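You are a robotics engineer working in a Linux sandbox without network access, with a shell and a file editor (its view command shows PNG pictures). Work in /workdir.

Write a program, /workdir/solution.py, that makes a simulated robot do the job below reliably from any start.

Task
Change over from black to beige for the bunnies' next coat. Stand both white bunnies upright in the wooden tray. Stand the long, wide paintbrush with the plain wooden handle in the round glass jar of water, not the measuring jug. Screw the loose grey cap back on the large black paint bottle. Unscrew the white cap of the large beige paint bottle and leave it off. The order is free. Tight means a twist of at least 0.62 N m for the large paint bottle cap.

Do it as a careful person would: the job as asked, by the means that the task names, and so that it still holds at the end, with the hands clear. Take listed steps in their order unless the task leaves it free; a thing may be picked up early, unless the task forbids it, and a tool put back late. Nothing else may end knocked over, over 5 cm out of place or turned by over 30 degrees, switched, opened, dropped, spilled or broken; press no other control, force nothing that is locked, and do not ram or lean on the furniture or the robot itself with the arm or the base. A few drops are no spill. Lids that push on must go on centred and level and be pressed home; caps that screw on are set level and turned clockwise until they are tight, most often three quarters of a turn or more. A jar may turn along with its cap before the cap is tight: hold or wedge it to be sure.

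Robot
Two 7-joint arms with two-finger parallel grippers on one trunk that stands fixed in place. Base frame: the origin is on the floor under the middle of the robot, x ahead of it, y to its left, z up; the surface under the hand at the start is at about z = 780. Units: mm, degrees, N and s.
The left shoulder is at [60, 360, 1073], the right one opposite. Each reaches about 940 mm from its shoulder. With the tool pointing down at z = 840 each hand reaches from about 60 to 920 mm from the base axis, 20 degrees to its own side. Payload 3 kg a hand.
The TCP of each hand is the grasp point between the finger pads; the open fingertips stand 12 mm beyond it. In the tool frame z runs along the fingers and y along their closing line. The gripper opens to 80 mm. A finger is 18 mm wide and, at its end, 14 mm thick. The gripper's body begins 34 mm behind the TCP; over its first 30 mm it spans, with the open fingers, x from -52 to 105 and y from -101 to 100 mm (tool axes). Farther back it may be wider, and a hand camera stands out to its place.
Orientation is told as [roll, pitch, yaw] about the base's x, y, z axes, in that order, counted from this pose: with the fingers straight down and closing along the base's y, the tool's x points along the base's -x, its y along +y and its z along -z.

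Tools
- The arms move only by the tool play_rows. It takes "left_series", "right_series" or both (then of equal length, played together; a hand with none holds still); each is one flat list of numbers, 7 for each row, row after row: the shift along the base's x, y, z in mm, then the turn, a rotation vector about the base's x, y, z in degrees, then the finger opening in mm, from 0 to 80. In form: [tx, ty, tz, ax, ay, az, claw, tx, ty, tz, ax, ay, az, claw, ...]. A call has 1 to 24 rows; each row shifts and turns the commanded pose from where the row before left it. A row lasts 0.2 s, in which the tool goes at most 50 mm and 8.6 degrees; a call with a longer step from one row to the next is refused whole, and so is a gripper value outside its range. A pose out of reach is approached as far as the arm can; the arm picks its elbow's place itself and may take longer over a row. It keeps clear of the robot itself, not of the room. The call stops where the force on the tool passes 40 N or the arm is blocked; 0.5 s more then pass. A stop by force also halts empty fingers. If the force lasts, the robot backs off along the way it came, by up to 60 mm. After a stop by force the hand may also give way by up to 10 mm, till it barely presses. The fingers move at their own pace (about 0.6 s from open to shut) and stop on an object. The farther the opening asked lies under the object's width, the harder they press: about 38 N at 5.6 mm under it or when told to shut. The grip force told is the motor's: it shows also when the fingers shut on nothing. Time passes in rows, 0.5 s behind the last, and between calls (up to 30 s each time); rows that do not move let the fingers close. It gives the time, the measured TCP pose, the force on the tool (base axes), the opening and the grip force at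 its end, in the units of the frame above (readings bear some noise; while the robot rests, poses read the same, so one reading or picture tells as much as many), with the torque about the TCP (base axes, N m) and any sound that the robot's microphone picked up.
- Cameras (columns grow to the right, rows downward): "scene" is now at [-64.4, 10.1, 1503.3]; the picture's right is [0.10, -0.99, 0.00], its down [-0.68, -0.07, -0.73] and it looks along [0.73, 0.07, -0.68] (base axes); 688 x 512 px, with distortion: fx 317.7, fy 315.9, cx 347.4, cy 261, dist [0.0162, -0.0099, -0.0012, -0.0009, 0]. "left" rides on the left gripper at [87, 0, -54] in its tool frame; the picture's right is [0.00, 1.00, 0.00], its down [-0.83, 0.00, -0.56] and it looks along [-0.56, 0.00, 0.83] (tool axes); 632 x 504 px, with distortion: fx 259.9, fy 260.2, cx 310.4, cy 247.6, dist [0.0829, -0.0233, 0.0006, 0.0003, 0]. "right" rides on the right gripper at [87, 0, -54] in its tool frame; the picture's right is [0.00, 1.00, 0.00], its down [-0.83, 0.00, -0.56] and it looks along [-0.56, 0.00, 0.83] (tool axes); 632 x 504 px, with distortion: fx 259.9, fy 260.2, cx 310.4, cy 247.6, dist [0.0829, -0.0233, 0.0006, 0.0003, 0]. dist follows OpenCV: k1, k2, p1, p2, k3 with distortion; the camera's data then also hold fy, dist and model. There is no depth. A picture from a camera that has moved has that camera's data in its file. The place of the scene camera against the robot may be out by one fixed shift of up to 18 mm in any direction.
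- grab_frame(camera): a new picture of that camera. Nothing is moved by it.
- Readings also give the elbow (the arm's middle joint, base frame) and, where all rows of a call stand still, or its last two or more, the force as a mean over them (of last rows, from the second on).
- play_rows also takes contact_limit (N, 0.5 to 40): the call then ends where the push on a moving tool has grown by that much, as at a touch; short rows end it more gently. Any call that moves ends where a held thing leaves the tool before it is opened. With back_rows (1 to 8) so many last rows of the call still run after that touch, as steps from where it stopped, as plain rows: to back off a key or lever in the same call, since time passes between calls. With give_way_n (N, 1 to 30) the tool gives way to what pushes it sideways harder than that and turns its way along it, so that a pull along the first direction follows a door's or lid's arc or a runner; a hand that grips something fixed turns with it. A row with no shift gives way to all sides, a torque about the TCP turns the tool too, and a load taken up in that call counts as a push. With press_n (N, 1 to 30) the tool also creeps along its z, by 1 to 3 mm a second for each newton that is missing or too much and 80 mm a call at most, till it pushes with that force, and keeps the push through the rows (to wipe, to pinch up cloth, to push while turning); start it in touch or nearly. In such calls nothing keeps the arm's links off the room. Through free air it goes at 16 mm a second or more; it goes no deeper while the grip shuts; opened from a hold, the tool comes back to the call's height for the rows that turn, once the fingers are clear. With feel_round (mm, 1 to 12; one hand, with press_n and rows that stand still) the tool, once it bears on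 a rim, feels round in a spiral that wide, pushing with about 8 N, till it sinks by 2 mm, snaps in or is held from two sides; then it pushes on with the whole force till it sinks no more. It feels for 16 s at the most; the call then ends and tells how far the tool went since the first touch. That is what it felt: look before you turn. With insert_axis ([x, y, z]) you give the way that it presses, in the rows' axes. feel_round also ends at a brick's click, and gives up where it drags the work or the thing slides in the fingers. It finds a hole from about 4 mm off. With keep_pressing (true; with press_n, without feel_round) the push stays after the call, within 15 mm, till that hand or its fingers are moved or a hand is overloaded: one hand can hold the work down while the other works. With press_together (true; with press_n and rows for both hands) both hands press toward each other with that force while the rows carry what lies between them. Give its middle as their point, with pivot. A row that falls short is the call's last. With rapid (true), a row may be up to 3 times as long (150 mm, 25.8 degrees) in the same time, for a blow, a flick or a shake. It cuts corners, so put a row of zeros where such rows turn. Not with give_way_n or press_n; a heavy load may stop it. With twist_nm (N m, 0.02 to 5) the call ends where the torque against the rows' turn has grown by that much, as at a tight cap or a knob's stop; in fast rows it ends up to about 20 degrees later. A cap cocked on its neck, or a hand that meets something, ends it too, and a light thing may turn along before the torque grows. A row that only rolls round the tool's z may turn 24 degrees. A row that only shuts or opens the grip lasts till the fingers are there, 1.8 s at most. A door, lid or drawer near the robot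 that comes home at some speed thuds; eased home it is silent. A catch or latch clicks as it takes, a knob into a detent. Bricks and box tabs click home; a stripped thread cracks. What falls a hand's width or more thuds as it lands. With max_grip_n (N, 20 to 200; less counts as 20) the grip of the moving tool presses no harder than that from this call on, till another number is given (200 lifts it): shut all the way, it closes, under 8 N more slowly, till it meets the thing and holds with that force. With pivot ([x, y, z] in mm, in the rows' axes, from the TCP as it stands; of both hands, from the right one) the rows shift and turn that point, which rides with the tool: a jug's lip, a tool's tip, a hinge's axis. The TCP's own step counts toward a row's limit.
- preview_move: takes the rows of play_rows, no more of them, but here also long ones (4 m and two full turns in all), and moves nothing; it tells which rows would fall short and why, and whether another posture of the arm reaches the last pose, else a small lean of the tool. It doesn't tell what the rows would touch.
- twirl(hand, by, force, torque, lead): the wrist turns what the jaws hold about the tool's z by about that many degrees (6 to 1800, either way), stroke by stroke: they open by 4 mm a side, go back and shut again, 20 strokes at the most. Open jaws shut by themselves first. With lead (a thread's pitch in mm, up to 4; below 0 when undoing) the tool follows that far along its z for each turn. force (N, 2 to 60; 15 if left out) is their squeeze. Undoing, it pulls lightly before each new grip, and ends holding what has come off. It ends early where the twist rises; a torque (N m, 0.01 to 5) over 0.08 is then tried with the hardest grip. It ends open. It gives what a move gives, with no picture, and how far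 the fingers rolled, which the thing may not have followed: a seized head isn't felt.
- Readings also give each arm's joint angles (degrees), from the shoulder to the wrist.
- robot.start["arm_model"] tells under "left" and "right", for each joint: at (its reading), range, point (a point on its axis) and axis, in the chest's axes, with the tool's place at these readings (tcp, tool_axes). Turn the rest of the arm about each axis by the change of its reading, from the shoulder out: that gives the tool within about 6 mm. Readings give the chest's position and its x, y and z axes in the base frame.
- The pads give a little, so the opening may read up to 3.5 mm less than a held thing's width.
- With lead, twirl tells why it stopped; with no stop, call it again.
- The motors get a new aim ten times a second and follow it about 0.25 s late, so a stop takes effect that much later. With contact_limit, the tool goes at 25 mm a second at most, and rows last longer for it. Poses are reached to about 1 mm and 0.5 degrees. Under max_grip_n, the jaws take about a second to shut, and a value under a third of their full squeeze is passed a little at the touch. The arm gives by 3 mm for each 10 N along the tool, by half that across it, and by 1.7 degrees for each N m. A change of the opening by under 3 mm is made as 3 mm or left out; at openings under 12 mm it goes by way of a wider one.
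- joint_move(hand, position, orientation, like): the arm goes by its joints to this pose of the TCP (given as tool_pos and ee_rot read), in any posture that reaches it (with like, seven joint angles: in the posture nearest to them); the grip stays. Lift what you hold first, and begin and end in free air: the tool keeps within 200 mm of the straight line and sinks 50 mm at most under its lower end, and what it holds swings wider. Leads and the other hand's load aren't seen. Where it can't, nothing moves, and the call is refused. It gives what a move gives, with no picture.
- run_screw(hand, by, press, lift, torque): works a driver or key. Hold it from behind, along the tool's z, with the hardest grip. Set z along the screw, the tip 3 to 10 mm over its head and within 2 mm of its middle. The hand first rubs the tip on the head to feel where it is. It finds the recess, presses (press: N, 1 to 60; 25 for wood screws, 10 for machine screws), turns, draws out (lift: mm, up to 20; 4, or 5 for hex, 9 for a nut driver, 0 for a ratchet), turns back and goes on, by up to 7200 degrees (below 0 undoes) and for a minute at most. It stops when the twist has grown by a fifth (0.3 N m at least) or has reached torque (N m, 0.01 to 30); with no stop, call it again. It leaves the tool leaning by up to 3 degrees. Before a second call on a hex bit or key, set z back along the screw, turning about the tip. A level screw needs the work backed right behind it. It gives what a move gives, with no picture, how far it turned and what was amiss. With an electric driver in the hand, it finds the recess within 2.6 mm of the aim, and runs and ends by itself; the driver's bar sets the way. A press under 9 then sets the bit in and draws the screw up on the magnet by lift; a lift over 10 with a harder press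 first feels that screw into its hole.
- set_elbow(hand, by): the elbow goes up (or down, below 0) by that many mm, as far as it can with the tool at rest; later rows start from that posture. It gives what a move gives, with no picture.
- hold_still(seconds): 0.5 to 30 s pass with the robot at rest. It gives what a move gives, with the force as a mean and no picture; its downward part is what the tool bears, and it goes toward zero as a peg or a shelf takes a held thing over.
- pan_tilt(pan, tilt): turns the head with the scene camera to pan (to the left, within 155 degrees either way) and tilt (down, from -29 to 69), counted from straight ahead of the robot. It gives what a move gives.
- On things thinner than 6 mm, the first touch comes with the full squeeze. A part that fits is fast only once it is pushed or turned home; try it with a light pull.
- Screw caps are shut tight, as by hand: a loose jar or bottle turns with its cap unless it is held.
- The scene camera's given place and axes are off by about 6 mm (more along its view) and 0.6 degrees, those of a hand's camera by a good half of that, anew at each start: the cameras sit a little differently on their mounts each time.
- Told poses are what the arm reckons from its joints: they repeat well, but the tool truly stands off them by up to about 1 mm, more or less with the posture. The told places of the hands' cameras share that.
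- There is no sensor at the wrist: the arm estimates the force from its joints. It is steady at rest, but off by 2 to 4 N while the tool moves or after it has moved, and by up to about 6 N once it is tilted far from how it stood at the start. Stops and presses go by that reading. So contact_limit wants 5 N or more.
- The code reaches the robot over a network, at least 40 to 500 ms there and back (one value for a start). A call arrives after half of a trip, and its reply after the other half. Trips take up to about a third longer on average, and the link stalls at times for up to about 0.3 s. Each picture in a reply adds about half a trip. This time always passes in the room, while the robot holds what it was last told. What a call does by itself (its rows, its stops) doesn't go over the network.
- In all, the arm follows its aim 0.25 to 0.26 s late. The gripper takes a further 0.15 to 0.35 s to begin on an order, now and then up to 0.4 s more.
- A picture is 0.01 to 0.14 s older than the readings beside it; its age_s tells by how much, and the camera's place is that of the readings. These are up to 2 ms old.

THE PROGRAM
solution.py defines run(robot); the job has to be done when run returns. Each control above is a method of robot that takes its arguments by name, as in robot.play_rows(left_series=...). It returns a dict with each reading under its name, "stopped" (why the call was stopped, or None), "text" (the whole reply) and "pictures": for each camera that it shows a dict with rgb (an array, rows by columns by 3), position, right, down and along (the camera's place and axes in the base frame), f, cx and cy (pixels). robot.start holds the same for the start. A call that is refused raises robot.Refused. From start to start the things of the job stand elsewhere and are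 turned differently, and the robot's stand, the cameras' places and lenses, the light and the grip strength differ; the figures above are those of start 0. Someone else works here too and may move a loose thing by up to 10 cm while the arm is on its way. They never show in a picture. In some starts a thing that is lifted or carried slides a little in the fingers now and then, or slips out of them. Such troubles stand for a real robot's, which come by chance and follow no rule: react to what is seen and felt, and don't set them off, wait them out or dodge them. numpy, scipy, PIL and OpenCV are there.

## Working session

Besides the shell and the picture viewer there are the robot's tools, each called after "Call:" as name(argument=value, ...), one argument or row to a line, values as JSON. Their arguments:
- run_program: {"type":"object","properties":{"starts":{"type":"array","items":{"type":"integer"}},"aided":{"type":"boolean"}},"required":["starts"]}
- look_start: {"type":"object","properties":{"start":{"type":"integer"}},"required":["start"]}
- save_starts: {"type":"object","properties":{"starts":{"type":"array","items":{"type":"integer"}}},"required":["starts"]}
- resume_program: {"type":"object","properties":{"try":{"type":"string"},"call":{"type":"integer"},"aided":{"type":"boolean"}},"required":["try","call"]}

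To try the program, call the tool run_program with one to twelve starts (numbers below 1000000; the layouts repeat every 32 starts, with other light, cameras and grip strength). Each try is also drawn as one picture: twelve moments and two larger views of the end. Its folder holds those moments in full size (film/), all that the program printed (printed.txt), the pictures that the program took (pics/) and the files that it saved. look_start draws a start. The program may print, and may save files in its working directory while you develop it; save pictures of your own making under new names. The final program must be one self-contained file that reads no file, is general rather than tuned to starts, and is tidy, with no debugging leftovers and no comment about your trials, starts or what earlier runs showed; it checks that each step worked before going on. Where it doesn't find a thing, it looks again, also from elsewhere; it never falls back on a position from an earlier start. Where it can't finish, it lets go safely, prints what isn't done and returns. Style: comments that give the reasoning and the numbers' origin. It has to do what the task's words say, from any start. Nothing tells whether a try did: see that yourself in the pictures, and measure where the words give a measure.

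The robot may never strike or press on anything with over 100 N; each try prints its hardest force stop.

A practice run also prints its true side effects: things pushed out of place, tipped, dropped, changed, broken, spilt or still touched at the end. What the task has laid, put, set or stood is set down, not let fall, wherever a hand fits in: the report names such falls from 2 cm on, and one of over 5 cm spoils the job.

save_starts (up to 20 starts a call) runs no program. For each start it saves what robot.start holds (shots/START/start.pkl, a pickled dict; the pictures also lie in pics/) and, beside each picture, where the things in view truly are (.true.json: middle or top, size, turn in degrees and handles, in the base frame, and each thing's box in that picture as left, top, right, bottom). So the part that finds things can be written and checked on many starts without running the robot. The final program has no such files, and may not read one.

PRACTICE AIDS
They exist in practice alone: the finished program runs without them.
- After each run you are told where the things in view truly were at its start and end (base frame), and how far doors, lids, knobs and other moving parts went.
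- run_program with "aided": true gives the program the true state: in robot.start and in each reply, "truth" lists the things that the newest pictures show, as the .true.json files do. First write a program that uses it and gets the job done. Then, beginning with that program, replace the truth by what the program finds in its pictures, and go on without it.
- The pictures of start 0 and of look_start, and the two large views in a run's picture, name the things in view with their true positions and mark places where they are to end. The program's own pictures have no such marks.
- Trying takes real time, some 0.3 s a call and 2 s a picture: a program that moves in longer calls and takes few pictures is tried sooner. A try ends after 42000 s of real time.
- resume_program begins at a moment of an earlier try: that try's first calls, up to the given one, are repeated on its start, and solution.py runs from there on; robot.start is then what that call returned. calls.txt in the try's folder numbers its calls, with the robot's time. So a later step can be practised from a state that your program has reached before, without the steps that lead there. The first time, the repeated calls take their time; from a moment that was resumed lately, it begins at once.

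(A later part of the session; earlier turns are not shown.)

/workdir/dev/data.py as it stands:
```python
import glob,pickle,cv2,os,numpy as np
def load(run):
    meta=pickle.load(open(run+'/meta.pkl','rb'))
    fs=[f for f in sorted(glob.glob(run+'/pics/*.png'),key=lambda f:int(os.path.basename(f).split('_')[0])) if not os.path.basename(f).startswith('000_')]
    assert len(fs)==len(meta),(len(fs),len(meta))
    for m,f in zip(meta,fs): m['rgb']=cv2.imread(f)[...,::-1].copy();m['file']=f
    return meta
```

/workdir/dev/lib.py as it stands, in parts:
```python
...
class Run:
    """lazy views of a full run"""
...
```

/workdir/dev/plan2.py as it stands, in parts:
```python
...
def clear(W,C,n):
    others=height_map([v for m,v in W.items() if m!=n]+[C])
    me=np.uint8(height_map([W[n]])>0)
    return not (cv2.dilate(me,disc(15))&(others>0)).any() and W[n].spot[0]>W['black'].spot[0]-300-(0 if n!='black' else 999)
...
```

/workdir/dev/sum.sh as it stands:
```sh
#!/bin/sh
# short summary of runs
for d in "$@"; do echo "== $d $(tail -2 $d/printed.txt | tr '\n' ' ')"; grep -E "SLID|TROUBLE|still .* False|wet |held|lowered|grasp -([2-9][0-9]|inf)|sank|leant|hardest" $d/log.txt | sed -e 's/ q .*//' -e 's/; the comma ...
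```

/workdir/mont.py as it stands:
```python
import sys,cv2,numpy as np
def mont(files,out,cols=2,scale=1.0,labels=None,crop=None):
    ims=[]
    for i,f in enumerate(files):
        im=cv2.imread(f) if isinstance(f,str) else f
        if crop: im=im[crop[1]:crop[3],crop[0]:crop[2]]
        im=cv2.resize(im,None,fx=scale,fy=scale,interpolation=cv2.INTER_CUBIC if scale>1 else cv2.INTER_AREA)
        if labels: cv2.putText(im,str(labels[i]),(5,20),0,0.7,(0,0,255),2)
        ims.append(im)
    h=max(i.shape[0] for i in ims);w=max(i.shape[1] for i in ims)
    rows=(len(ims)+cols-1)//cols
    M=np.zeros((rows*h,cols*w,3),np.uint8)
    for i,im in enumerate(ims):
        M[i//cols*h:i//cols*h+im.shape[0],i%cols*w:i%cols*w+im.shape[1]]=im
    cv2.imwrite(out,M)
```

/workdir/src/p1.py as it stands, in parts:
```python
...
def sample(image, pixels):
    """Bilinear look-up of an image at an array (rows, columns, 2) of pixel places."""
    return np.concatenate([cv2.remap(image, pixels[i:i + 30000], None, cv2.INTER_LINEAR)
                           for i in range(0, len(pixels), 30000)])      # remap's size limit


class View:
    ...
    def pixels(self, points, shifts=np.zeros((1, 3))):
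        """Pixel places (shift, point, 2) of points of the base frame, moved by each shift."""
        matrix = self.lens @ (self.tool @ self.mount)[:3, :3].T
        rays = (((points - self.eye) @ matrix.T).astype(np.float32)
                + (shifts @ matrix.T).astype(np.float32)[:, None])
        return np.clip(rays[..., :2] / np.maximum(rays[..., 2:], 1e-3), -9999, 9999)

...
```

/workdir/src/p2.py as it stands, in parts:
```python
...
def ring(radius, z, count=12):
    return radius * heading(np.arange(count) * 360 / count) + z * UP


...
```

Call:
run_program(
  starts=[75,91,92,93,94,96,98,101,109,122],
  aided=true,
)

```text
start 75: the program ran to its end; ended at 813 s after 365 calls; force stops 0; side effects: none; picture: runs/024_start75/film.png
truly, at the start (base frame, mm): bunny figurine middle [840.0, 209.0, 810.0], turned 27.0 degrees; wooden tray top [497.0, 571.0, 785.0], turned 62.0 degrees; bunny figurine middle [736.0, 132.0, 810.0], turned -7.0 degrees; wide flat paintbrush middle [685.0, -206.0, 785.0], turned 82.0 degrees; rinse jar middle [566.0, -193.0, 828.0], turned -97.0 degrees; large paint bottle middle [727.0, 2.0, 851.0], turned -113.0 degrees; large paint bottle middle [513.0, -27.0, 851.0], turned 28.0 degrees; large paint bottle cap middle [513.0, -27.0, 919.0], turned 28.0 degrees; large paint bottle cap middle [570.0, -100.0, 792.0], turned -90.0 degrees
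truly, at the end (base frame, mm): bunny figurine middle [470.0, 519.0, 815.0], turned 143.0 degrees; wooden tray top [497.0, 571.0, 785.0], turned 62.0 degrees; bunny figurine middle [520.0, 625.0, 815.0], turned -141.0 degrees; wide flat paintbrush middle [526.0, -193.0, 894.0], turned -1.0 degrees; rinse jar middle [566.0, -193.0, 828.0], turned -97.0 degrees; large paint bottle middle [727.0, 2.0, 851.0], turned -112.0 degrees; large paint bottle middle [512.0, -28.0, 851.0], turned 31.0 degrees; wooden tray middle [497.0, 571.0, 791.0], turned 62.0 degrees; large paint bottle cap middle [450.0, -200.0, 792.0], turned 23.0 degrees; banding wheel plate middle [750.0, 545.0, 820.0], turned to 0.0 degrees (shut 0.0, open 360.0); cleaning rag middle [733.0, -537.0, 781.0], its own corners [[641.0, -458.0, 781.0], [653.0, -625.0, 781.0], [820.0, -614.0, 783.0], [808.0, -448.0, 781.0]], 100% lying open; banding wheel middle [750.0, 545.0, 797.0], turned -90.0 degrees
truly, parts that move: banding wheel plate turns from 0 (shut) to 360 (open) degrees: 0 at the start, 0 to 0 on the way, 0 at the end; craft dryer switch slides from 0 (shut) to 12 (open) mm: 0 at the start, 0 to 0 on the way, 0 at the end
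All done.
time 812 cpu 48 pictures 70

start 91: the program ran to its end; ended at 598 s after 253 calls; force stops 0; side effects: black paint/cap tipped; picture: runs/024_start91/film.png
truly, at the start (base frame, mm): bunny figurine middle [690.0, 220.0, 810.0], turned -49.0 degrees; wooden tray top [474.0, 298.0, 785.0], turned 83.0 degrees; bunny figurine middle [771.0, 207.0, 810.0], turned -79.0 degrees; wide flat paintbrush middle [685.0, -306.0, 785.0], turned 82.0 degrees; rinse jar middle [570.0, -530.0, 828.0], turned -117.0 degrees; large paint bottle middle [727.0, -98.0, 851.0], turned -112.0 degrees; large paint bottle middle [539.0, -38.0, 851.0], turned -98.0 degrees; large paint bottle cap middle [539.0, -38.0, 919.0], turned -98.0 degrees; wooden tray middle [474.0, 298.0, 791.0], turned 83.0 degrees; large paint bottle cap middle [570.0, -200.0, 792.0], turned -90.0 degrees; lower palette sheet middle [778.0, 91.0, 780.0], its own corners [[657.0, 227.0, 781.0], [669.0, -38.0, 781.0], [893.0, -40.0, 780.0], [887.0, 240.0, 787.0]], 100% lying open; upper palette sheet middle [782.0, 85.0, 781.0], its own corners [[653.0, 219.0, 782.0], [689.0, -64.0, 786.0], [902.0, -51.0, 786.0], [881.0, 241.0, 788.0]], 100% lying open; paint cup middle [775.0, -320.0, 798.0], turned -90.0 degrees; banding wheel plate middle [750.0, 445.0, 820.0], turned to 0.0 degrees (shut 0.0, open 360.0); paint cup middle [795.0, -245.0, 798.0], turned -90.0 degrees; banding wheel middle [750.0, 445.0, 797.0], turned -90.0 degrees
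truly, at the end (base frame, mm): 
truly, parts that move: banding wheel plate turns from 0 (shut) to 360 (open) degrees: 0 at the start, 0 to 0 on the way, 0 at the end; glue gun trigger turns from 0 (shut) to 22 (open) degrees: -0 at the start, -0 to -0 on the way, -0 at the end; glue gun switch slides from 0 (shut) to 10 (open) mm: 0 at the start, 0 to 0 on the way, 0 at the end
While screwing the grey cap onto the black bottle: the load slid half out of the right hand.
While screwing the grey cap onto the black bottle: the load slipped out of the right hand.
While screwing the grey cap onto the black bottle: the grey cap was not found.
While screwing the grey cap onto the black bottle: the grey cap was not found.
DEV CAP
time 597 cpu 103 pictures 76

start 92: the program ran to its end; ended at 1017 s after 419 calls; force stops 0; side effects: none; picture: runs/024_start92/film.png
truly, at the start (base frame, mm): bunny figurine middle [709.0, 56.0, 810.0], turned 81.0 degrees; wooden tray top [325.0, 307.0, 785.0], turned -86.0 degrees; bunny figurine middle [584.0, 205.0, 810.0], turned 2.0 degrees; wide flat paintbrush middle [535.0, -256.0, 785.0], turned 82.0 degrees; rinse jar middle [260.0, -130.0, 828.0], turned -148.0 degrees; large paint bottle middle [577.0, -48.0, 851.0], turned -112.0 degrees; large paint bottle middle [353.0, 99.0, 851.0], turned -37.0 degrees; large paint bottle cap middle [353.0, 99.0, 919.0], turned -37.0 degrees; lower palette sheet middle [627.0, 140.0, 780.0], its own corners [[505.0, 276.0, 783.0], [518.0, 11.0, 781.0], [742.0, 9.0, 780.0], [735.0, 290.0, 786.0]], 100% lying open; upper palette sheet middle [631.0, 133.0, 781.0], its own corners [[504.0, 270.0, 783.0], [535.0, -13.0, 787.0], [749.0, -4.0, 785.0], [734.0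, 288.0, 787.0]], 100% lying open; banding wheel plate middle [600.0, 495.0, 820.0], turned to 0.0 degrees (shut 0.0, open 360.0); banding wheel middle [600.0, 495.0, 797.0], turned -90.0 degrees; paint cup middle [645.0, -195.0, 798.0], turned -90.0 degrees; paint cup middle [625.0, -270.0, 798.0], turned -90.0 degrees; paint cup middle [663.0, -118.0, 798.0], turned -90.0 degrees; large paint bottle cap middle [420.0, -150.0, 792.0], turned -90.0 degrees
truly, at the end (base frame, mm): bunny figurine middle [322.0, 367.0, 815.0], turned 53.0 degrees; wooden tray top [325.0, 307.0, 785.0], turned -86.0 degrees; bunny figurine middle [329.0, 248.0, 815.0], turned 115.0 degrees; wide flat paintbrush middle [222.0, -129.0, 892.0], turned -2.0 degrees; rinse jar middle [260.0, -130.0, 828.0], turned -148.0 degrees; large paint bottle middle [579.0, -47.0, 851.0], turned -113.0 degrees; large paint bottle middle [353.0, 100.0, 851.0], turned -31.0 degrees; large paint bottle cap middle [426.0, 500.0, 792.0], turned 19.0 degrees; banding wheel plate middle [600.0, 495.0, 820.0], turned to 0.0 degrees (shut 0.0, open 360.0); banding wheel middle [600.0, 495.0, 797.0], turned -90.0 degrees; wooden tray middle [325.0, 307.0, 791.0], turned -86.0 degrees; cleaning rag middle [583.0, -587.0, 781.0], its own corners [[491.0, -508.0, 781.0], [503.0, -675.0, 781.0], [670.0, -664.0, 783.0], [658.0, -497.0, 781.0]], 100% lying open; fine paintbrush middle [753.0, -529.0, 862.0], turned 153.0 degrees; craft dryer middle [630.0, 694.0, 809.0], turned -135.0 degrees; craft dryer switch middle [670.0, 711.0, 829.0], slid to 0.0 (shut 0.0, open 12.0); small flat paintbrush middle [772.0, -549.0, 866.0], turned -98.0 degrees
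truly, parts that move: banding wheel plate turns from 0 (shut) to 360 (open) degrees: 0 at the start, 0 to 0 on the way, 0 at the end; craft dryer switch slides from 0 (shut) to 12 (open) mm: 0 at the start, 0 to 0 on the way, 0 at the end
While standing the bunnies in the tray: the left hand did not get to its goal: stopped in row 14 (left hand): the arm was blocked (forearm on something outside); the commanded pose is now the measured one.
All done.
time 1017 cpu 85 pictures 81

start 93: the program ran to its end; ended at 740 s after 350 calls; force stops 0; side effects: none; picture: runs/024_start93/film.png
truly, at the start (base frame, mm): bunny figurine middle [728.0, 118.0, 810.0], turned -11.0 degrees; wooden tray top [341.0, 165.0, 785.0], turned -107.0 degrees; bunny figurine middle [558.0, 208.0, 810.0], turned 172.0 degrees; wide flat paintbrush middle [535.0, -306.0, 785.0], turned 82.0 degrees; rinse jar middle [279.0, -541.0, 828.0], turned 70.0 degrees; large paint bottle middle [577.0, -98.0, 851.0], turned -112.0 degrees; large paint bottle middle [309.0, -95.0, 851.0], turned 95.0 degrees; paint cup middle [625.0, -320.0, 798.0], turned -90.0 degrees; fine paintbrush middle [753.0, -579.0, 862.0], turned 153.0 degrees; banding wheel plate middle [600.0, 445.0, 820.0], turned to 0.0 degrees (shut 0.0, open 360.0); paint cup middle [645.0, -245.0, 798.0], turned -90.0 degrees; craft dryer middle [630.0, 644.0, 809.0], turned -135.0 degrees; small paint bottle cap middle [810.0, -365.0, 865.0], turned -76.0 degrees; small paint bottle cap middle [818.0, -433.0, 865.0], turned -91.0 degrees; medium flat paintbrush middle [789.0, -566.0, 875.0], turned 23.0 degrees; wooden stir stick middle [725.0, -400.0, 781.0], turned -86.0 degrees
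truly, at the end (base frame, mm): bunny figurine middle [360.0, 221.0, 815.0], turned 177.0 degrees; wooden tray top [341.0, 165.0, 785.0], turned -107.0 degrees; bunny figurine middle [323.0, 107.0, 815.0], turned 145.0 degrees; wide flat paintbrush middle [241.0, -539.0, 892.0], turned -1.0 degrees; rinse jar middle [279.0, -541.0, 828.0], turned 70.0 degrees; large paint bottle middle [578.0, -98.0, 851.0], turned -112.0 degrees; large paint bottle middle [308.0, -92.0, 851.0], turned 105.0 degrees; banding wheel plate middle [600.0, 445.0, 820.0], turned to 0.0 degrees (shut 0.0, open 360.0); banding wheel middle [600.0, 445.0, 797.0], turned -90.0 degrees; cleaning rag middle [583.0, -637.0, 781.0], its own corners [[491.0, -558.0, 781.0], [503.0, -725.0, 781.0], [670.0, -714.0, 783.0], [658.0, -547.0, 781.0]], 100% lying open; craft dryer middle [630.0, 644.0, 809.0], turned -135.0 degrees; craft dryer switch middle [670.0, 661.0, 829.0], slid to 0.0 (shut 0.0, open 12.0); paint cup middle [625.0, -320.0, 798.0], turned -90.0 degrees; fine paintbrush middle [753.0, -579.0, 862.0], turned 153.0 degrees; small flat paintbrush middle [772.0, -599.0, 866.0], turned -98.0 degrees; medium flat paintbrush middle [789.0, -566.0, 875.0], turned 23.0 degrees
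truly, parts that move: banding wheel plate turns from 0 (shut) to 360 (open) degrees: 0 at the start, 0 to 0 on the way, 0 at the end; craft dryer switch slides from 0 (shut) to 12 (open) mm: 0 at the start, 0 to 0 on the way, 0 at the end
All done.
time 740 cpu 49 pictures 63

start 94: the program ran to its end; ended at 760 s after 333 calls; force stops 0; side effects: none; picture: runs/024_start94/film.png
truly, at the start (base frame, mm): bunny figurine middle [721.0, 179.0, 810.0], turned -61.0 degrees; wooden tray top [440.0, 445.0, 785.0], turned 125.0 degrees; bunny figurine middle [801.0, 220.0, 810.0], turned -17.0 degrees; wide flat paintbrush middle [635.0, -206.0, 785.0], turned 82.0 degrees; rinse jar middle [501.0, -198.0, 828.0], turned 85.0 degrees; large paint bottle middle [677.0, 2.0, 851.0], turned -113.0 degrees; large paint bottle middle [571.0, 127.0, 851.0], turned -21.0 degrees; large paint bottle cap middle [571.0, 127.0, 919.0], turned -21.0 degrees; paint cup middle [725.0, -220.0, 798.0], turned -90.0 degrees; wooden tray middle [440.0, 445.0, 791.0], turned 125.0 degrees; small paint bottle cap middle [910.0, -265.0, 865.0], turned -76.0 degrees; paint cup middle [745.0, -145.0, 798.0], turned -90.0 degrees; fine paintbrush middle [853.0, -479.0, 862.0], turned 153.0 degrees; small paint bottle cap middle [918.0, -333.0, 865.0], turned -91.0 degrees; large paint bottle cap middle [520.0, -100.0, 792.0], turned -90.0 degrees; small paint bottle cap middle [910.0, -401.0, 865.0], turned -106.0 degrees
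truly, at the end (base frame, mm): bunny figurine middle [404.0, 493.0, 815.0], turned -126.0 degrees; wooden tray top [440.0, 445.0, 785.0], turned 125.0 degrees; bunny figurine middle [473.0, 395.0, 815.0], turned -154.0 degrees; wide flat paintbrush middle [463.0, -198.0, 892.0], turned 0.0 degrees; rinse jar middle [501.0, -198.0, 828.0], turned 85.0 degrees; large paint bottle middle [678.0, 4.0, 851.0], turned -121.0 degrees; large paint bottle middle [571.0, 127.0, 851.0], turned -20.0 degrees; wooden tray middle [440.0, 445.0, 791.0], turned 125.0 degrees; banding wheel plate middle [700.0, 545.0, 820.0], turned to 0.0 degrees (shut 0.0, open 360.0); cleaning rag middle [683.0, -537.0, 781.0], its own corners [[591.0, -458.0, 781.0], [603.0, -625.0, 781.0], [770.0, -614.0, 783.0], [758.0, -448.0, 781.0]], 100% lying open; banding wheel middle [700.0, 545.0, 797.0], turned -90.0 degrees
truly, parts that move: banding wheel plate turns from 0 (shut) to 360 (open) degrees: 0 at the start, 0 to 0 on the way, 0 at the end
All done.
time 759 cpu 46 pictures 63

start 96: the program ran to its end; ended at 757 s after 303 calls; force stops 0; side effects: none; picture: runs/024_start96/film.png
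truly, at the start (base frame, mm): bunny figurine middle [591.0, 127.0, 810.0], turned 90.0 degrees; wooden tray top [360.0, 300.0, 785.0], turned -90.0 degrees; bunny figurine middle [650.0, 68.0, 810.0], turned 91.0 degrees; wide flat paintbrush middle [535.0, -306.0, 785.0], turned 82.0 degrees; rinse jar middle [400.0, -360.0, 828.0], turned -90.0 degrees; large paint bottle middle [577.0, -98.0, 851.0], turned -113.0 degrees; large paint bottle middle [380.0, -10.0, 851.0], turned -90.0 degrees; large paint bottle cap middle [380.0, -10.0, 919.0], turned -90.0 degrees; paint cup middle [625.0, -320.0, 798.0], turned -90.0 degrees; large paint bottle cap middle [420.0, -200.0, 792.0], turned -90.0 degrees; lower palette sheet middle [627.0, 90.0, 780.0], its own corners [[505.0, 226.0, 783.0], [518.0, -39.0, 781.0], [742.0, -41.0, 780.0], [735.0, 239.0, 786.0]], 100% lying open; paint cup middle [645.0, -245.0, 798.0], turned -90.0 degrees; upper palette sheet middle [631.0, 83.0, 781.0], its own corners [[504.0, 220.0, 783.0], [535.0, -64.0, 786.0], [749.0, -54.0, 785.0], [734.0, 238.0, 787.0]], 100% lying open; small paint bottle cap middle [810.0, -365.0, 865.0], turned -76.0 degrees
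truly, at the end (base frame, mm): bunny figurine middle [360.0, 357.0, 815.0], turned -154.0 degrees; wooden tray top [360.0, 300.0, 785.0], turned -90.0 degrees; bunny figurine middle [360.0, 239.0, 815.0], turned 177.0 degrees; wide flat paintbrush middle [535.0, -306.0, 785.0], turned 82.0 degrees; rinse jar middle [400.0, -360.0, 828.0], turned -90.0 degrees; large paint bottle middle [577.0, -98.0, 851.0], turned -113.0 degrees; large paint bottle middle [380.0, -10.0, 851.0], turned -90.0 degrees; large paint bottle cap middle [420.0, -200.0, 792.0], turned -90.0 degrees; paint cup middle [625.0, -320.0, 798.0], turned -90.0 degrees; banding wheel plate middle [600.0, 445.0, 820.0], turned to 0.0 degrees (shut 0.0, open 360.0); paint cup middle [645.0, -245.0, 798.0], turned -90.0 degrees; wooden tray middle [360.0, 300.0, 791.0], turned -90.0 degrees; banding wheel middle [600.0, 445.0, 797.0], turned -90.0 degrees; large paint bottle cap middle [380.0, -10.0, 919.0], turned -90.0 degrees; paint cup middle [663.0, -168.0, 798.0], turned -90.0 degrees; cleaning rag middle [583.0, -637.0, 781.0], its own corners [[491.0, -558.0, 781.0], [503.0, -725.0, 781.0], [670.0, -714.0, 783.0], [658.0, -548.0, 781.0]], 100% lying open
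truly, parts that move: banding wheel plate turns from 0 (shut) to 360 (open) degrees: 0 at the start, 0 to 0 on the way, 0 at the end; craft dryer switch slides from 0 (shut) to 12 (open) mm: 0 at the start, 0 to 0 on the way, 0 at the end
While screwing the grey cap onto the black bottle: the grey cap was not found.
While screwing the grey cap onto the black bottle: the grey cap was not found.
While screwing the grey cap onto the black bottle: the grey cap was not found.
While screwing the grey cap onto the black bottle: the grey cap was not found.
DEV CAP
time 753 cpu 128 pictures 98

start 98: the program ran to its end; ended at 1143 s after 528 calls; force stops 0; side effects: none; picture: runs/024_start98/film.png
truly, at the start (base frame, mm): bunny figurine middle [568.0, 249.0, 810.0], turned -151.0 degrees; wooden tray top [385.0, 612.0, 785.0], turned -83.0 degrees; bunny figurine middle [621.0, 352.0, 810.0], turned 143.0 degrees; wide flat paintbrush middle [535.0, -156.0, 785.0], turned 82.0 degrees; rinse jar middle [430.0, -345.0, 828.0], turned 29.0 degrees; large paint bottle middle [577.0, 52.0, 851.0], turned -113.0 degrees; large paint bottle middle [459.0, 253.0, 851.0], turned 132.0 degrees; large paint bottle cap middle [459.0, 253.0, 919.0], turned 132.0 degrees; small paint bottle cap middle [810.0, -215.0, 865.0], turned -76.0 degrees; paint cup middle [645.0, -95.0, 798.0], turned -90.0 degrees; paint cup middle [625.0, -170.0, 798.0], turned -90.0 degrees; small paint bottle cap middle [818.0, -283.0, 865.0], turned -91.0 degrees; paint cup middle [663.0, -18.0, 798.0], turned -90.0 degrees; small paint bottle middle [810.0, -215.0, 823.0], turned -76.0 degrees; wooden stir stick middle [725.0, -250.0, 781.0], turned -86.0 degrees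; small paint bottle cap middle [810.0, -351.0, 865.0], turned -106.0 degrees
truly, at the end (base frame, mm): bunny figurine middle [379.0, 671.0, 815.0], turned -5.0 degrees; wooden tray top [385.0, 612.0, 785.0], turned -83.0 degrees; bunny figurine middle [392.0, 554.0, 815.0], turned 170.0 degrees; wide flat paintbrush middle [392.0, -345.0, 892.0], turned -2.0 degrees; rinse jar middle [430.0, -345.0, 828.0], turned 29.0 degrees; large paint bottle middle [577.0, 53.0, 851.0], turned -113.0 degrees; large paint bottle middle [460.0, 253.0, 851.0], turned 134.0 degrees; wooden tray middle [385.0, 612.0, 791.0], turned -83.0 degrees; banding wheel plate middle [600.0, 595.0, 820.0], turned to 0.0 degrees (shut 0.0, open 360.0); cleaning rag middle [583.0, -487.0, 781.0], its own corners [[491.0, -408.0, 781.0], [503.0, -575.0, 781.0], [670.0, -564.0, 783.0], [658.0, -398.0, 781.0]], 100% lying open; banding wheel middle [600.0, 595.0, 797.0], turned -90.0 degrees; fine paintbrush middle [753.0, -429.0, 862.0], turned 153.0 degrees; small flat paintbrush middle [772.0, -449.0, 866.0], turned -98.0 degrees; sponge middle [740.0, -535.0, 796.0]; medium flat paintbrush middle [789.0, -416.0, 875.0], turned 23.0 degrees; lower palette sheet middle [630.0, 242.0, 780.0], its own corners [[506.0, 376.0, 783.0], [523.0, 111.0, 781.0], [746.0, 113.0, 780.0], [735.0, 393.0, 786.0]], 100% lying open
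truly, parts that move: banding wheel plate turns from 0 (shut) to 360 (open) degrees: 0 at the start, 0 to 0 on the way, 0 at the end; craft dryer switch slides from 0 (shut) to 12 (open) mm: 0 at the start, 0 to 0 on the way, 0 at the end; glue gun trigger turns from 0 (shut) to 22 (open) degrees: -0 at the start, -0 to -0 on the way, -0 at the end
While standing the bunnies in the tray: the load slipped out of the left hand.
While screwing the grey cap onto the black bottle: the load slid half out of the right hand.
While screwing the grey cap onto the black bottle: the load slipped out of the right hand.
All done.
time 1143 cpu 116 pictures 110

start 101: the program ran to its end; ended at 1185 s after 486 calls; force stops 0; side effects: none; picture: runs/024_start101/film.png
truly, at the start (base frame, mm): bunny figurine middle [517.0, 263.0, 810.0], turned -72.0 degrees; wooden tray top [339.0, 423.0, 785.0], turned 103.0 degrees; bunny figurine middle [672.0, 135.0, 792.0], turned -52.0 degrees; wide flat paintbrush middle [535.0, -256.0, 785.0], turned 82.0 degrees; rinse jar middle [302.0, -138.0, 828.0], turned -124.0 degrees; large paint bottle middle [577.0, -48.0, 851.0], turned -113.0 degrees; large paint bottle middle [298.0, -11.0, 851.0], turned 110.0 degrees; paint cup middle [645.0, -195.0, 798.0], turned -90.0 degrees; small paint bottle cap middle [810.0, -315.0, 865.0], turned -76.0 degrees; paint cup middle [625.0, -270.0, 798.0], turned -90.0 degrees; paint cup middle [663.0, -118.0, 798.0], turned -90.0 degrees; banding wheel plate middle [600.0, 495.0, 820.0], turned to 0.0 degrees (shut 0.0, open 360.0); lower palette sheet middle [627.0, 140.0, 780.0], its own corners [[505.0, 276.0, 780.0], [518.0, 11.0, 781.0], [742.0, 9.0, 780.0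], [735.0, 290.0, 785.0]], 100% lying open; small paint bottle cap middle [818.0, -383.0, 865.0], turned -91.0 degrees; upper palette sheet middle [637.0, 143.0, 781.0], its own corners [[501.0, 270.0, 780.0], [552.0, -10.0, 787.0], [764.0, 14.0, 785.0], [728.0, 304.0, 792.0]], 100% lying open; small paint bottle middle [810.0, -315.0, 823.0], turned -76.0 degrees
truly, at the end (base frame, mm): bunny figurine middle [355.0, 364.0, 815.0], turned -6.0 degrees; wooden tray top [339.0, 423.0, 785.0], turned 103.0 degrees; bunny figurine middle [325.0, 481.0, 815.0], turned -153.0 degrees; wide flat paintbrush middle [264.0, -136.0, 892.0], turned -1.0 degrees; rinse jar middle [302.0, -138.0, 828.0], turned -124.0 degrees; large paint bottle middle [578.0, -47.0, 851.0], turned -113.0 degrees; large paint bottle middle [297.0, -14.0, 851.0], turned 119.0 degrees; wooden tray middle [339.0, 423.0, 791.0], turned 103.0 degrees; banding wheel plate middle [600.0, 495.0, 820.0], turned to 0.0 degrees (shut 0.0, open 360.0); banding wheel middle [600.0, 495.0, 797.0], turned -90.0 degrees; cleaning rag middle [583.0, -587.0, 781.0], its own corners [[491.0, -508.0, 781.0], [503.0, -675.0, 781.0], [670.0, -664.0, 783.0], [658.0, -498.0, 781.0]], 100% lying open; large paint bottle cap middle [423.0, -223.0, 792.0], turned 79.0 degrees; fine paintbrush middle [753.0, -529.0, 862.0], turned 153.0 degrees; craft dryer middle [630.0, 694.0, 809.0], turned -135.0 degrees; craft dryer switch middle [671.0, 711.0, 829.0], slid to 0.0 (shut 0.0, open 12.0); small flat paintbrush middle [772.0, -549.0, 866.0], turned -98.0 degrees
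truly, parts that move: banding wheel plate turns from 0 (shut) to 360 (open) degrees: 0 at the start, 0 to 0 on the way, 0 at the end; craft dryer switch slides from 0 (shut) to 12 (open) mm: 0 at the start, 0 to 0 on the way, 0 at the end
While standing the bunnies in the tray: the load slid half out of the left hand.
While standing the brush in the jar: the load slipped out of the right hand.
All done.
time 1185 cpu 116 pictures 100

start 109: the program ran to its end; ended at 774 s after 325 calls; force stops 0; side effects: none; picture: runs/024_start109/film.png
truly, at the start (base frame, mm): bunny figurine middle [701.0, 228.0, 810.0], turned 145.0 degrees; wooden tray top [383.0, 430.0, 785.0], turned -104.0 degrees; bunny figurine middle [599.0, 133.0, 810.0], turned -153.0 degrees; wide flat paintbrush middle [585.0, -256.0, 785.0], turned 82.0 degrees; rinse jar middle [351.0, -361.0, 828.0], turned 75.0 degrees; large paint bottle middle [627.0, -48.0, 851.0], turned -113.0 degrees; large paint bottle middle [516.0, 126.0, 851.0], turned 108.0 degrees; large paint bottle cap middle [516.0, 126.0, 919.0], turned 108.0 degrees; paint cup middle [695.0, -195.0, 798.0], turned -90.0 degrees; paint cup middle [675.0, -270.0, 798.0], turned -90.0 degrees; paint cup middle [713.0, -118.0, 798.0], turned -90.0 degrees; large paint bottle cap middle [470.0, -150.0, 792.0], turned -90.0 degrees; small paint bottle cap middle [860.0, -315.0, 865.0], turned -76.0 degrees; banding wheel plate middle [650.0, 495.0, 820.0], turned to 0.0 degrees (shut 0.0, open 360.0); wooden stir stick middle [775.0, -350.0, 781.0], turned -86.0 degrees; small paint bottle middle [860.0, -315.0, 823.0], turned -76.0 degrees
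truly, at the end (base frame, mm): bunny figurine middle [399.0, 488.0, 815.0], turned 175.0 degrees; wooden tray top [383.0, 430.0, 785.0], turned -104.0 degrees; bunny figurine middle [369.0, 371.0, 815.0], turned -156.0 degrees; wide flat paintbrush middle [312.0, -360.0, 892.0], turned -2.0 degrees; rinse jar middle [351.0, -361.0, 828.0], turned 75.0 degrees; large paint bottle middle [628.0, -48.0, 851.0], turned -114.0 degrees; large paint bottle middle [516.0, 126.0, 851.0], turned 108.0 degrees; wooden tray middle [383.0, 430.0, 791.0], turned -104.0 degrees; banding wheel plate middle [650.0, 495.0, 820.0], turned to 0.0 degrees (shut 0.0, open 360.0); banding wheel middle [650.0, 495.0, 797.0], turned -90.0 degrees; cleaning rag middle [633.0, -587.0, 781.0], its own corners [[541.0, -508.0, 781.0], [553.0, -675.0, 781.0], [720.0, -664.0, 783.0], [708.0, -498.0, 781.0]], 100% lying open; fine paintbrush middle [803.0, -529.0, 862.0], turned 153.0 degrees; craft dryer middle [680.0, 694.0, 809.0], turned -135.0 degrees; paint cup middle [675.0, -270.0, 798.0], turned -90.0 degrees
truly, parts that move: banding wheel plate turns from 0 (shut) to 360 (open) degrees: 0 at the start, 0 to 0 on the way, 0 at the end; craft dryer switch slides from 0 (shut) to 12 (open) mm: 0 at the start, 0 to 0 on the way, 0 at the end
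All done.
time 774 cpu 48 pictures 63

start 122: the program ran to its end; ended at 888 s after 370 calls; force stops 0; side effects: none; picture: runs/024_start122/film.png
truly, at the start (base frame, mm): bunny figurine middle [707.0, 236.0, 810.0], turned 48.0 degrees; wooden tray top [345.0, 307.0, 785.0], turned 75.0 degrees; bunny figurine middle [644.0, 95.0, 810.0], turned 99.0 degrees; wide flat paintbrush middle [535.0, -206.0, 785.0], turned 82.0 degrees; rinse jar middle [369.0, -355.0, 828.0], turned -34.0 degrees; large paint bottle middle [577.0, 2.0, 851.0], turned -113.0 degrees; large paint bottle middle [258.0, -121.0, 851.0], turned -123.0 degrees; lower palette sheet middle [627.0, 190.0, 780.0], its own corners [[505.0, 326.0, 783.0], [518.0, 61.0, 781.0], [742.0, 59.0, 780.0], [735.0, 339.0, 786.0]], 100% lying open; upper palette sheet middle [631.0, 183.0, 781.0], its own corners [[504.0, 320.0, 783.0], [535.0, 36.0, 787.0], [749.0, 46.0, 785.0], [734.0, 338.0, 787.0]], 100% lying open; small paint bottle cap middle [810.0, -265.0, 865.0], turned -76.0 degrees; paint cup middle [625.0, -220.0, 798.0], turned -90.0 degrees; small paint bottle cap middle [818.0, -333.0, 865.0], turned -91.0 degrees; paint cup middle [645.0, -145.0, 798.0], turned -90.0 degrees; wooden tray middle [345.0, 307.0, 791.0], turned 75.0 degrees; small paint bottle cap middle [810.0, -401.0, 865.0], turned -106.0 degrees; fine paintbrush middle [753.0, -479.0, 862.0], turned 153.0 degrees
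truly, at the end (base frame, mm): bunny figurine middle [361.0, 366.0, 815.0], turned 175.0 degrees; wooden tray top [345.0, 307.0, 785.0], turned 75.0 degrees; bunny figurine middle [348.0, 244.0, 815.0], turned -35.0 degrees; wide flat paintbrush middle [331.0, -348.0, 892.0], turned -6.0 degrees; rinse jar middle [369.0, -355.0, 828.0], turned -34.0 degrees; large paint bottle middle [577.0, 2.0, 851.0], turned -112.0 degrees; large paint bottle middle [259.0, -121.0, 851.0], turned -122.0 degrees; banding wheel plate middle [600.0, 545.0, 820.0], turned to 0.0 degrees (shut 0.0, open 360.0); cleaning rag middle [583.0, -537.0, 781.0], its own corners [[491.0, -458.0, 781.0], [503.0, -625.0, 781.0], [670.0, -614.0, 783.0], [658.0, -448.0, 781.0]], 100% lying open; wooden tray middle [345.0, 307.0, 791.0], turned 75.0 degrees; banding wheel middle [600.0, 545.0, 797.0], turned -90.0 degrees; fine paintbrush middle [753.0, -479.0, 862.0], turned 153.0 degrees; small flat paintbrush middle [772.0, -499.0, 866.0], turned -98.0 degrees; medium flat paintbrush middle [789.0, -466.0, 875.0], turned 23.0 degrees; craft dryer middle [630.0, 744.0, 809.0], turned -135.0 degrees; sponge middle [740.0, -585.0, 796.0]
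truly, parts that move: banding wheel plate turns from 0 (shut) to 360 (open) degrees: 0 at the start, 0 to 0 on the way, 0 at the end; craft dryer switch slides from 0 (shut) to 12 (open) mm: 0 at the start, 0 to 0 on the way, 0 at the end
All done.
time 887 cpu 53 pictures 70
```

```bash
cd /workdir; sh dev/sum.sh runs/024* | grep -v -E "lowered|held|wet True" | cut -c1-130; echo; grep "find grey" runs/024_start96/log.txt | head -4 | cut -c1-170; echo; grep -B4 -A4 "TROUBLE" runs/024_start92/log.txt | cut -c1-220
```

```text
== runs/024_start101 All done. time 1185 cpu 116 pictures 100 
 161.8 grasp -inf None
 161.8 grasp -20 ('left', '2 3 20', 'cost 0')
 194.1   SLID BUNNY 2 -3 -2 -6 opening 48.2 of 49.0
 194.1 TROUBLE the load slid half out of the left hand
 197.9   SLID BUNNY -4 -8 -1 12 opening 40.6 of 40.6
 201.7   SLID BUNNY -5 -8 -1 -10 opening 40.6 of 40.6
 325.0 grasp -inf None
 325.0 grasp -23 ('left', '2 3 20', 'cost 0')
 831.4   SLID WHITE_CAP 3 0 4 5 opening 50.4 of 51
 930.6 TROUBLE the load slipped out of the right hand
1050.2   SLID BRUSH -0 0 -0 9 opening 6.7 of 6.7
1061.0   SLID BRUSH 1 1 -0 -1 opening 6.7 of 6.7
0.28 0.43 0.6 0.63 0.74 0.77 0.88 
== runs/024_start109 All done. time 774 cpu 48 pictures 63 
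0.51 0.72 0.79 0.81 0.95 
== runs/024_start122 All done. time 887 cpu 53 pictures 70 
 698.0 still brush False
 742.6   SLID BRUSH 7 1 0 124 opening 7.1 of 7.1
 752.4   SLID BRUSH 7 0 -0 38 opening 7.1 of 7.1
0.57 0.72 0.77 0.8 0.89 1.02 
== runs/024_start75 All done. time 812 cpu 48 pictures 70 
 175.8   SLID BUNNY -4 -4 0 1 opening 25.8 of 25.8
 638.4 still brush False
 663.2 grasp -22 ('right', '-115 0 15', 'cost 18')
 680.9   SLID BRUSH 2 -1 -1 153 opening 4.8 of 4.8
 692.3   SLID BRUSH 2 -0 -0 46 opening 4.8 of 4.8
0.1 0.39 0.52 0.53 0.58 0.71 0.75 
== runs/024_start91 DEV CAP time 597 cpu 103 pictures 76 
 294.9 TROUBLE the load slid half out of the right hand
 296.5 TROUBLE the load slipped out of the right hand
 395.0 TROUBLE the grey cap was not found
 494.8 TROUBLE the grey cap was not found
 597.3 TROUBLE the grey cap was not found

== runs/024_start92 All done. time 1017 cpu 85 pictures 81 
 201.4 TROUBLE the left hand did not get to its goal: stopped in row 14 (left hand): the arm was blocked (forearm on something out
0.25 0.64 0.73 0.78 0.8 0.85 
== runs/024_start93 All done. time 740 cpu 49 pictures 63 
0.55 0.73 0.63 0.84 0.81 0.9 
== runs/024_start94 All done. time 759 cpu 46 pictures 63 
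0.35 0.74 0.82 0.88 0.93 
== runs/024_start96 DEV CAP time 753 cpu 128 pictures 98 
 281.9 TROUBLE the grey cap was not found
 398.4 TROUBLE the grey cap was not found
 518.6 TROUBLE the grey cap was not found
 634.2 TROUBLE the grey cap was not found
 753.3 TROUBLE the grey cap was not found

== runs/024_start98 All done. time 1143 cpu 116 pictures 110 
 173.8 TROUBLE the load slipped out of the left hand
 276.8 grasp -inf None
 276.8 grasp -21 ('left', '2 3 20', 'cost 0')
 311.4   SLID BUNNY 1 -4 -1 -5 opening 48.0 of 49.2
 315.2   SLID BUNNY 2 -4 -2 5 opening 48.0 of 49.2
 360.2 still second bunny False
 517.5 TROUBLE the load slid half out of the right hand
 518.9 TROUBLE the load slipped out of the right hand
0.25 0.7 0.91 

  45.1   find grey cap v0+8 GREY_CAP(421 -200 780 y0 r0 c0.31 e0.68) err 1.2 0.2 GREY_CAP(390 -369 780 y0 r0 c0.28 e0.43) err -29.5 -169.2
 266.5   find grey cap v24+3 GREY_CAP(421 -201 780 y0 r0 c0.29 e0.86) err 0.8 -0.8
 281.9   find grey cap v27+3 GREY_CAP(392 -350 780 y0 r0 c0.31 e0.56) err -28.2 -149.5 GREY_CAP(248 -408 780 y0 r0 c0.24 e0.10) err -172.2 -207.5
 334.5   find grey cap v30+8 GREY_CAP(422 -200 780 y0 r0 c0.66 e0.66) err 1.5 0.5 GREY_CAP(408 -351 780 y0 r0 c0.25 e0.52) err -12.5 -150.8

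 197.0   at left 699 18 857 29 -9 0 -107 q 37 53 -3 70 -28 69 -59
 197.0   find second bunny v19+1 BUNNY(708 56 780 y86 r0 c0.71 e0.85) err -0.8 -0.2
 197.0 still second bunny True
 201.4    stop left 707.5 44.1 811.5 29.0 -9.1 0.0 -106.6 | stops so far: 1 stopped in row 14 (left hand): the arm was blocked (forearm on something outside); the commanded pose is now the measured one
 201.4 TROUBLE the left hand did not get to its goal: stopped in row 14 (left hand): the arm was blocked (forearm on something outside); the commanded pose is now the measured one
 203.5    stop left 707.8 44.0 811.6 29.1 -9.1 0.0 -106.7 | stops so far: 1
 212.1   at left 400 500 1060 0 -0 0 0 q -23 -32 0 151 0 60 -23
 218.1   at right 400 -500 1060 0 -0 0 0 q -27 -32 5 151 3 60 -25
 256.4   find tray v20+8 TRAY(324 307 780 y94 r0 c0.80 e1.21) err -1.2 0.2 TRAY(321 350 780 y94 r0 c0.60 e0.73) err -4.2 43.2
```

```bash
cd /workdir; grep -E "TRUE large paint bottle cap|TROUBLE|grip right|find grey|stop right" runs/024_start91/log.txt | cut -c1-150 | head -40
```

```text
   0.0       TRUE large paint bottle cap 539 -38 919 yaw -98.0 tilt 0
   0.0       TRUE large paint bottle cap 570 -200 792 yaw -90.0 tilt 0
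  38.2   find grey cap v0+8 GREY_CAP(569 -201 780 y0 r0 c0.83 e0.85) err -1.0 -1.0 GREY_CAP(646 -639 780 y0 r0 c0.37 e0.20) err 76.2 -439.2
 241.3   find grey cap v24+3 GREY_CAP(570 -201 780 y0 r0 c0.93 e0.93) err 0.2 -1.2
 286.6   find grey cap v30+1 GREY_CAP(571 -201 780 y0 r0 c0.91 e1.20) err 1.0 -1.0
 292.7   grip right 51.1 F 43.5 T 0.01
 294.9       TRUE large paint bottle cap 570 -200 817 yaw -90.0 tilt 0
 294.9 TROUBLE the load slid half out of the right hand
 296.5       TRUE large paint bottle cap 553 -294 792 yaw 71.0 tilt 180
 296.5    stop right 569.5 -201.8 916.9 -0.2 -0.3 0.0 -0.1 | stopped in row 5 (right hand): the held thing left the tool; the commanded pose is now th
 296.5 TROUBLE the load slipped out of the right hand
 359.6   find grey cap v31+8
 395.0 TROUBLE the grey cap was not found
 438.2   find grey cap v42+8 GREY_CAP(644 -559 780 y0 r0 c0.28 e0.22) err 90.5 -265.0 GREY_CAP(728 -575 780 y0 r0 c0.23 e0.25) err 175.2 -280.8
 483.6   find grey cap v53+3
 494.8   find grey cap v56+3
 494.8 TROUBLE the grey cap was not found
 538.0   find grey cap v59+8 GREY_CAP(646 -639 780 y0 r0 c0.38 e0.21) err 92.5 -345.0 GREY_CAP(644 -568 780 y0 r0 c0.26 e0.13) err 90.8 -273.5
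 586.4   find grey cap v70+3
 597.3   find grey cap v73+3
 597.3 TROUBLE the grey cap was not found
```

```bash
cd /workdir/dev; grep -E "TRUE large paint bottle cap|TROUBLE|stop right" ../runs/024_start98/log.txt | awk '$1>510 && $1<530' | cut -c1-130; grep -E "TRUE wide|TROUBLE|stop right|grip right" ../runs/024_start101/log.txt | awk '$1>920 && $1<945' | cut -c1-130; cat > t4.py <<'E'
from lib import *
def crops(run,P,idx,r=45):
    R=Run(run);out=[]
    for i in idx:
        v=R[i];u=v.pixels(np.array([P]))[0,0]
        if 40<u[0]<590 and 40<u[1]<460 and v.clear[int(u[1]),int(u[0])]:
            d=np.linalg.norm(v.eye-P);s=int(260*r/d*1.3);c=cv2.getRectSubPix(v.rgb,(2*s,2*s),(float(u[0]),float(u[1])))
            out.append(cv2.resize(c,(170,170),interpolation=cv2.INTER_CUBIC)[...,::-1]);print(run,i,np.round(sample(v.tints,v.pixels(P+ring(10,0,8)))[0].mean(0),3).tolist())
    return out
a=crops('024_start91',np.array([553,-294,800.]),range(31,76))[:7];b=crops('024_start96',np.array([420,-200,804.]),[4,5,6,7,24,25,26,34,35,36,37])[:7]
cv2.imwrite('/tmp/a.png',np.vstack([np.hstack(a),np.hstack(b)]))
E
python t4.py | awk 'NR<8 || /start96/' | sed 's/\([0-9]\.[0-9][0-9][0-9]\)[0-9]*/\1/g'
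```

```text
 517.5       TRUE large paint bottle cap 420 -49 816 yaw -90.0 tilt 0
 517.5 TROUBLE the load slid half out of the right hand
 518.9       TRUE large paint bottle cap 422 -52 792 yaw -91.0 tilt 0
 518.9    stop right 419.1 -49.1 924.1 0.1 0.0 -0.0 0.1 | stopped in row 5 (right hand): the held thing left the tool; the command
 518.9 TROUBLE the load slipped out of the right hand
 928.5   grip right 7.8 F 43.1 T 0.0
 930.6       TRUE wide flat paintbrush 535 -256 810 yaw 82.0 tilt 1
 930.6 TROUBLE the load slipped out of the right hand
 932.3       TRUE wide flat paintbrush 534 -269 786 yaw 81.0 tilt 9
 932.3    stop right 530.4 -290.7 854.2 0.0 0.1 -0.0 82.4 | stopped in row 4 (right hand): the held thing left the tool; the comma
024_start91 34 [-2.973, -0.028, 0.072]
024_start91 35 [-2.648, -0.043, 0.021]
024_start91 36 [-2.398, -0.057, 0.214]
024_start91 37 [-2.381, -0.075, 0.032]
024_start91 38 [-2.332, -0.068, 0.162]
024_start91 43 [-2.973, -0.012, 0.028]
024_start91 45 [-3.066, -0.004, 0.054]
024_start96 4 [-0.112, -0.103, 0.104]
024_start96 5 [-0.143, -0.085, 0.103]
024_start96 7 [-0.097, -0.097, 0.090]
024_start96 24 [-0.141, -0.093, 0.104]
024_start96 25 [-0.141, -0.081, 0.093]
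024_start96 26 [-0.162, -0.071, 0.067]
024_start96 34 [-0.180, -0.067, 0.050]
024_start96 35 [-0.181, -0.075, 0.061]
024_start96 37 [-0.128, -0.086, 0.101]
```

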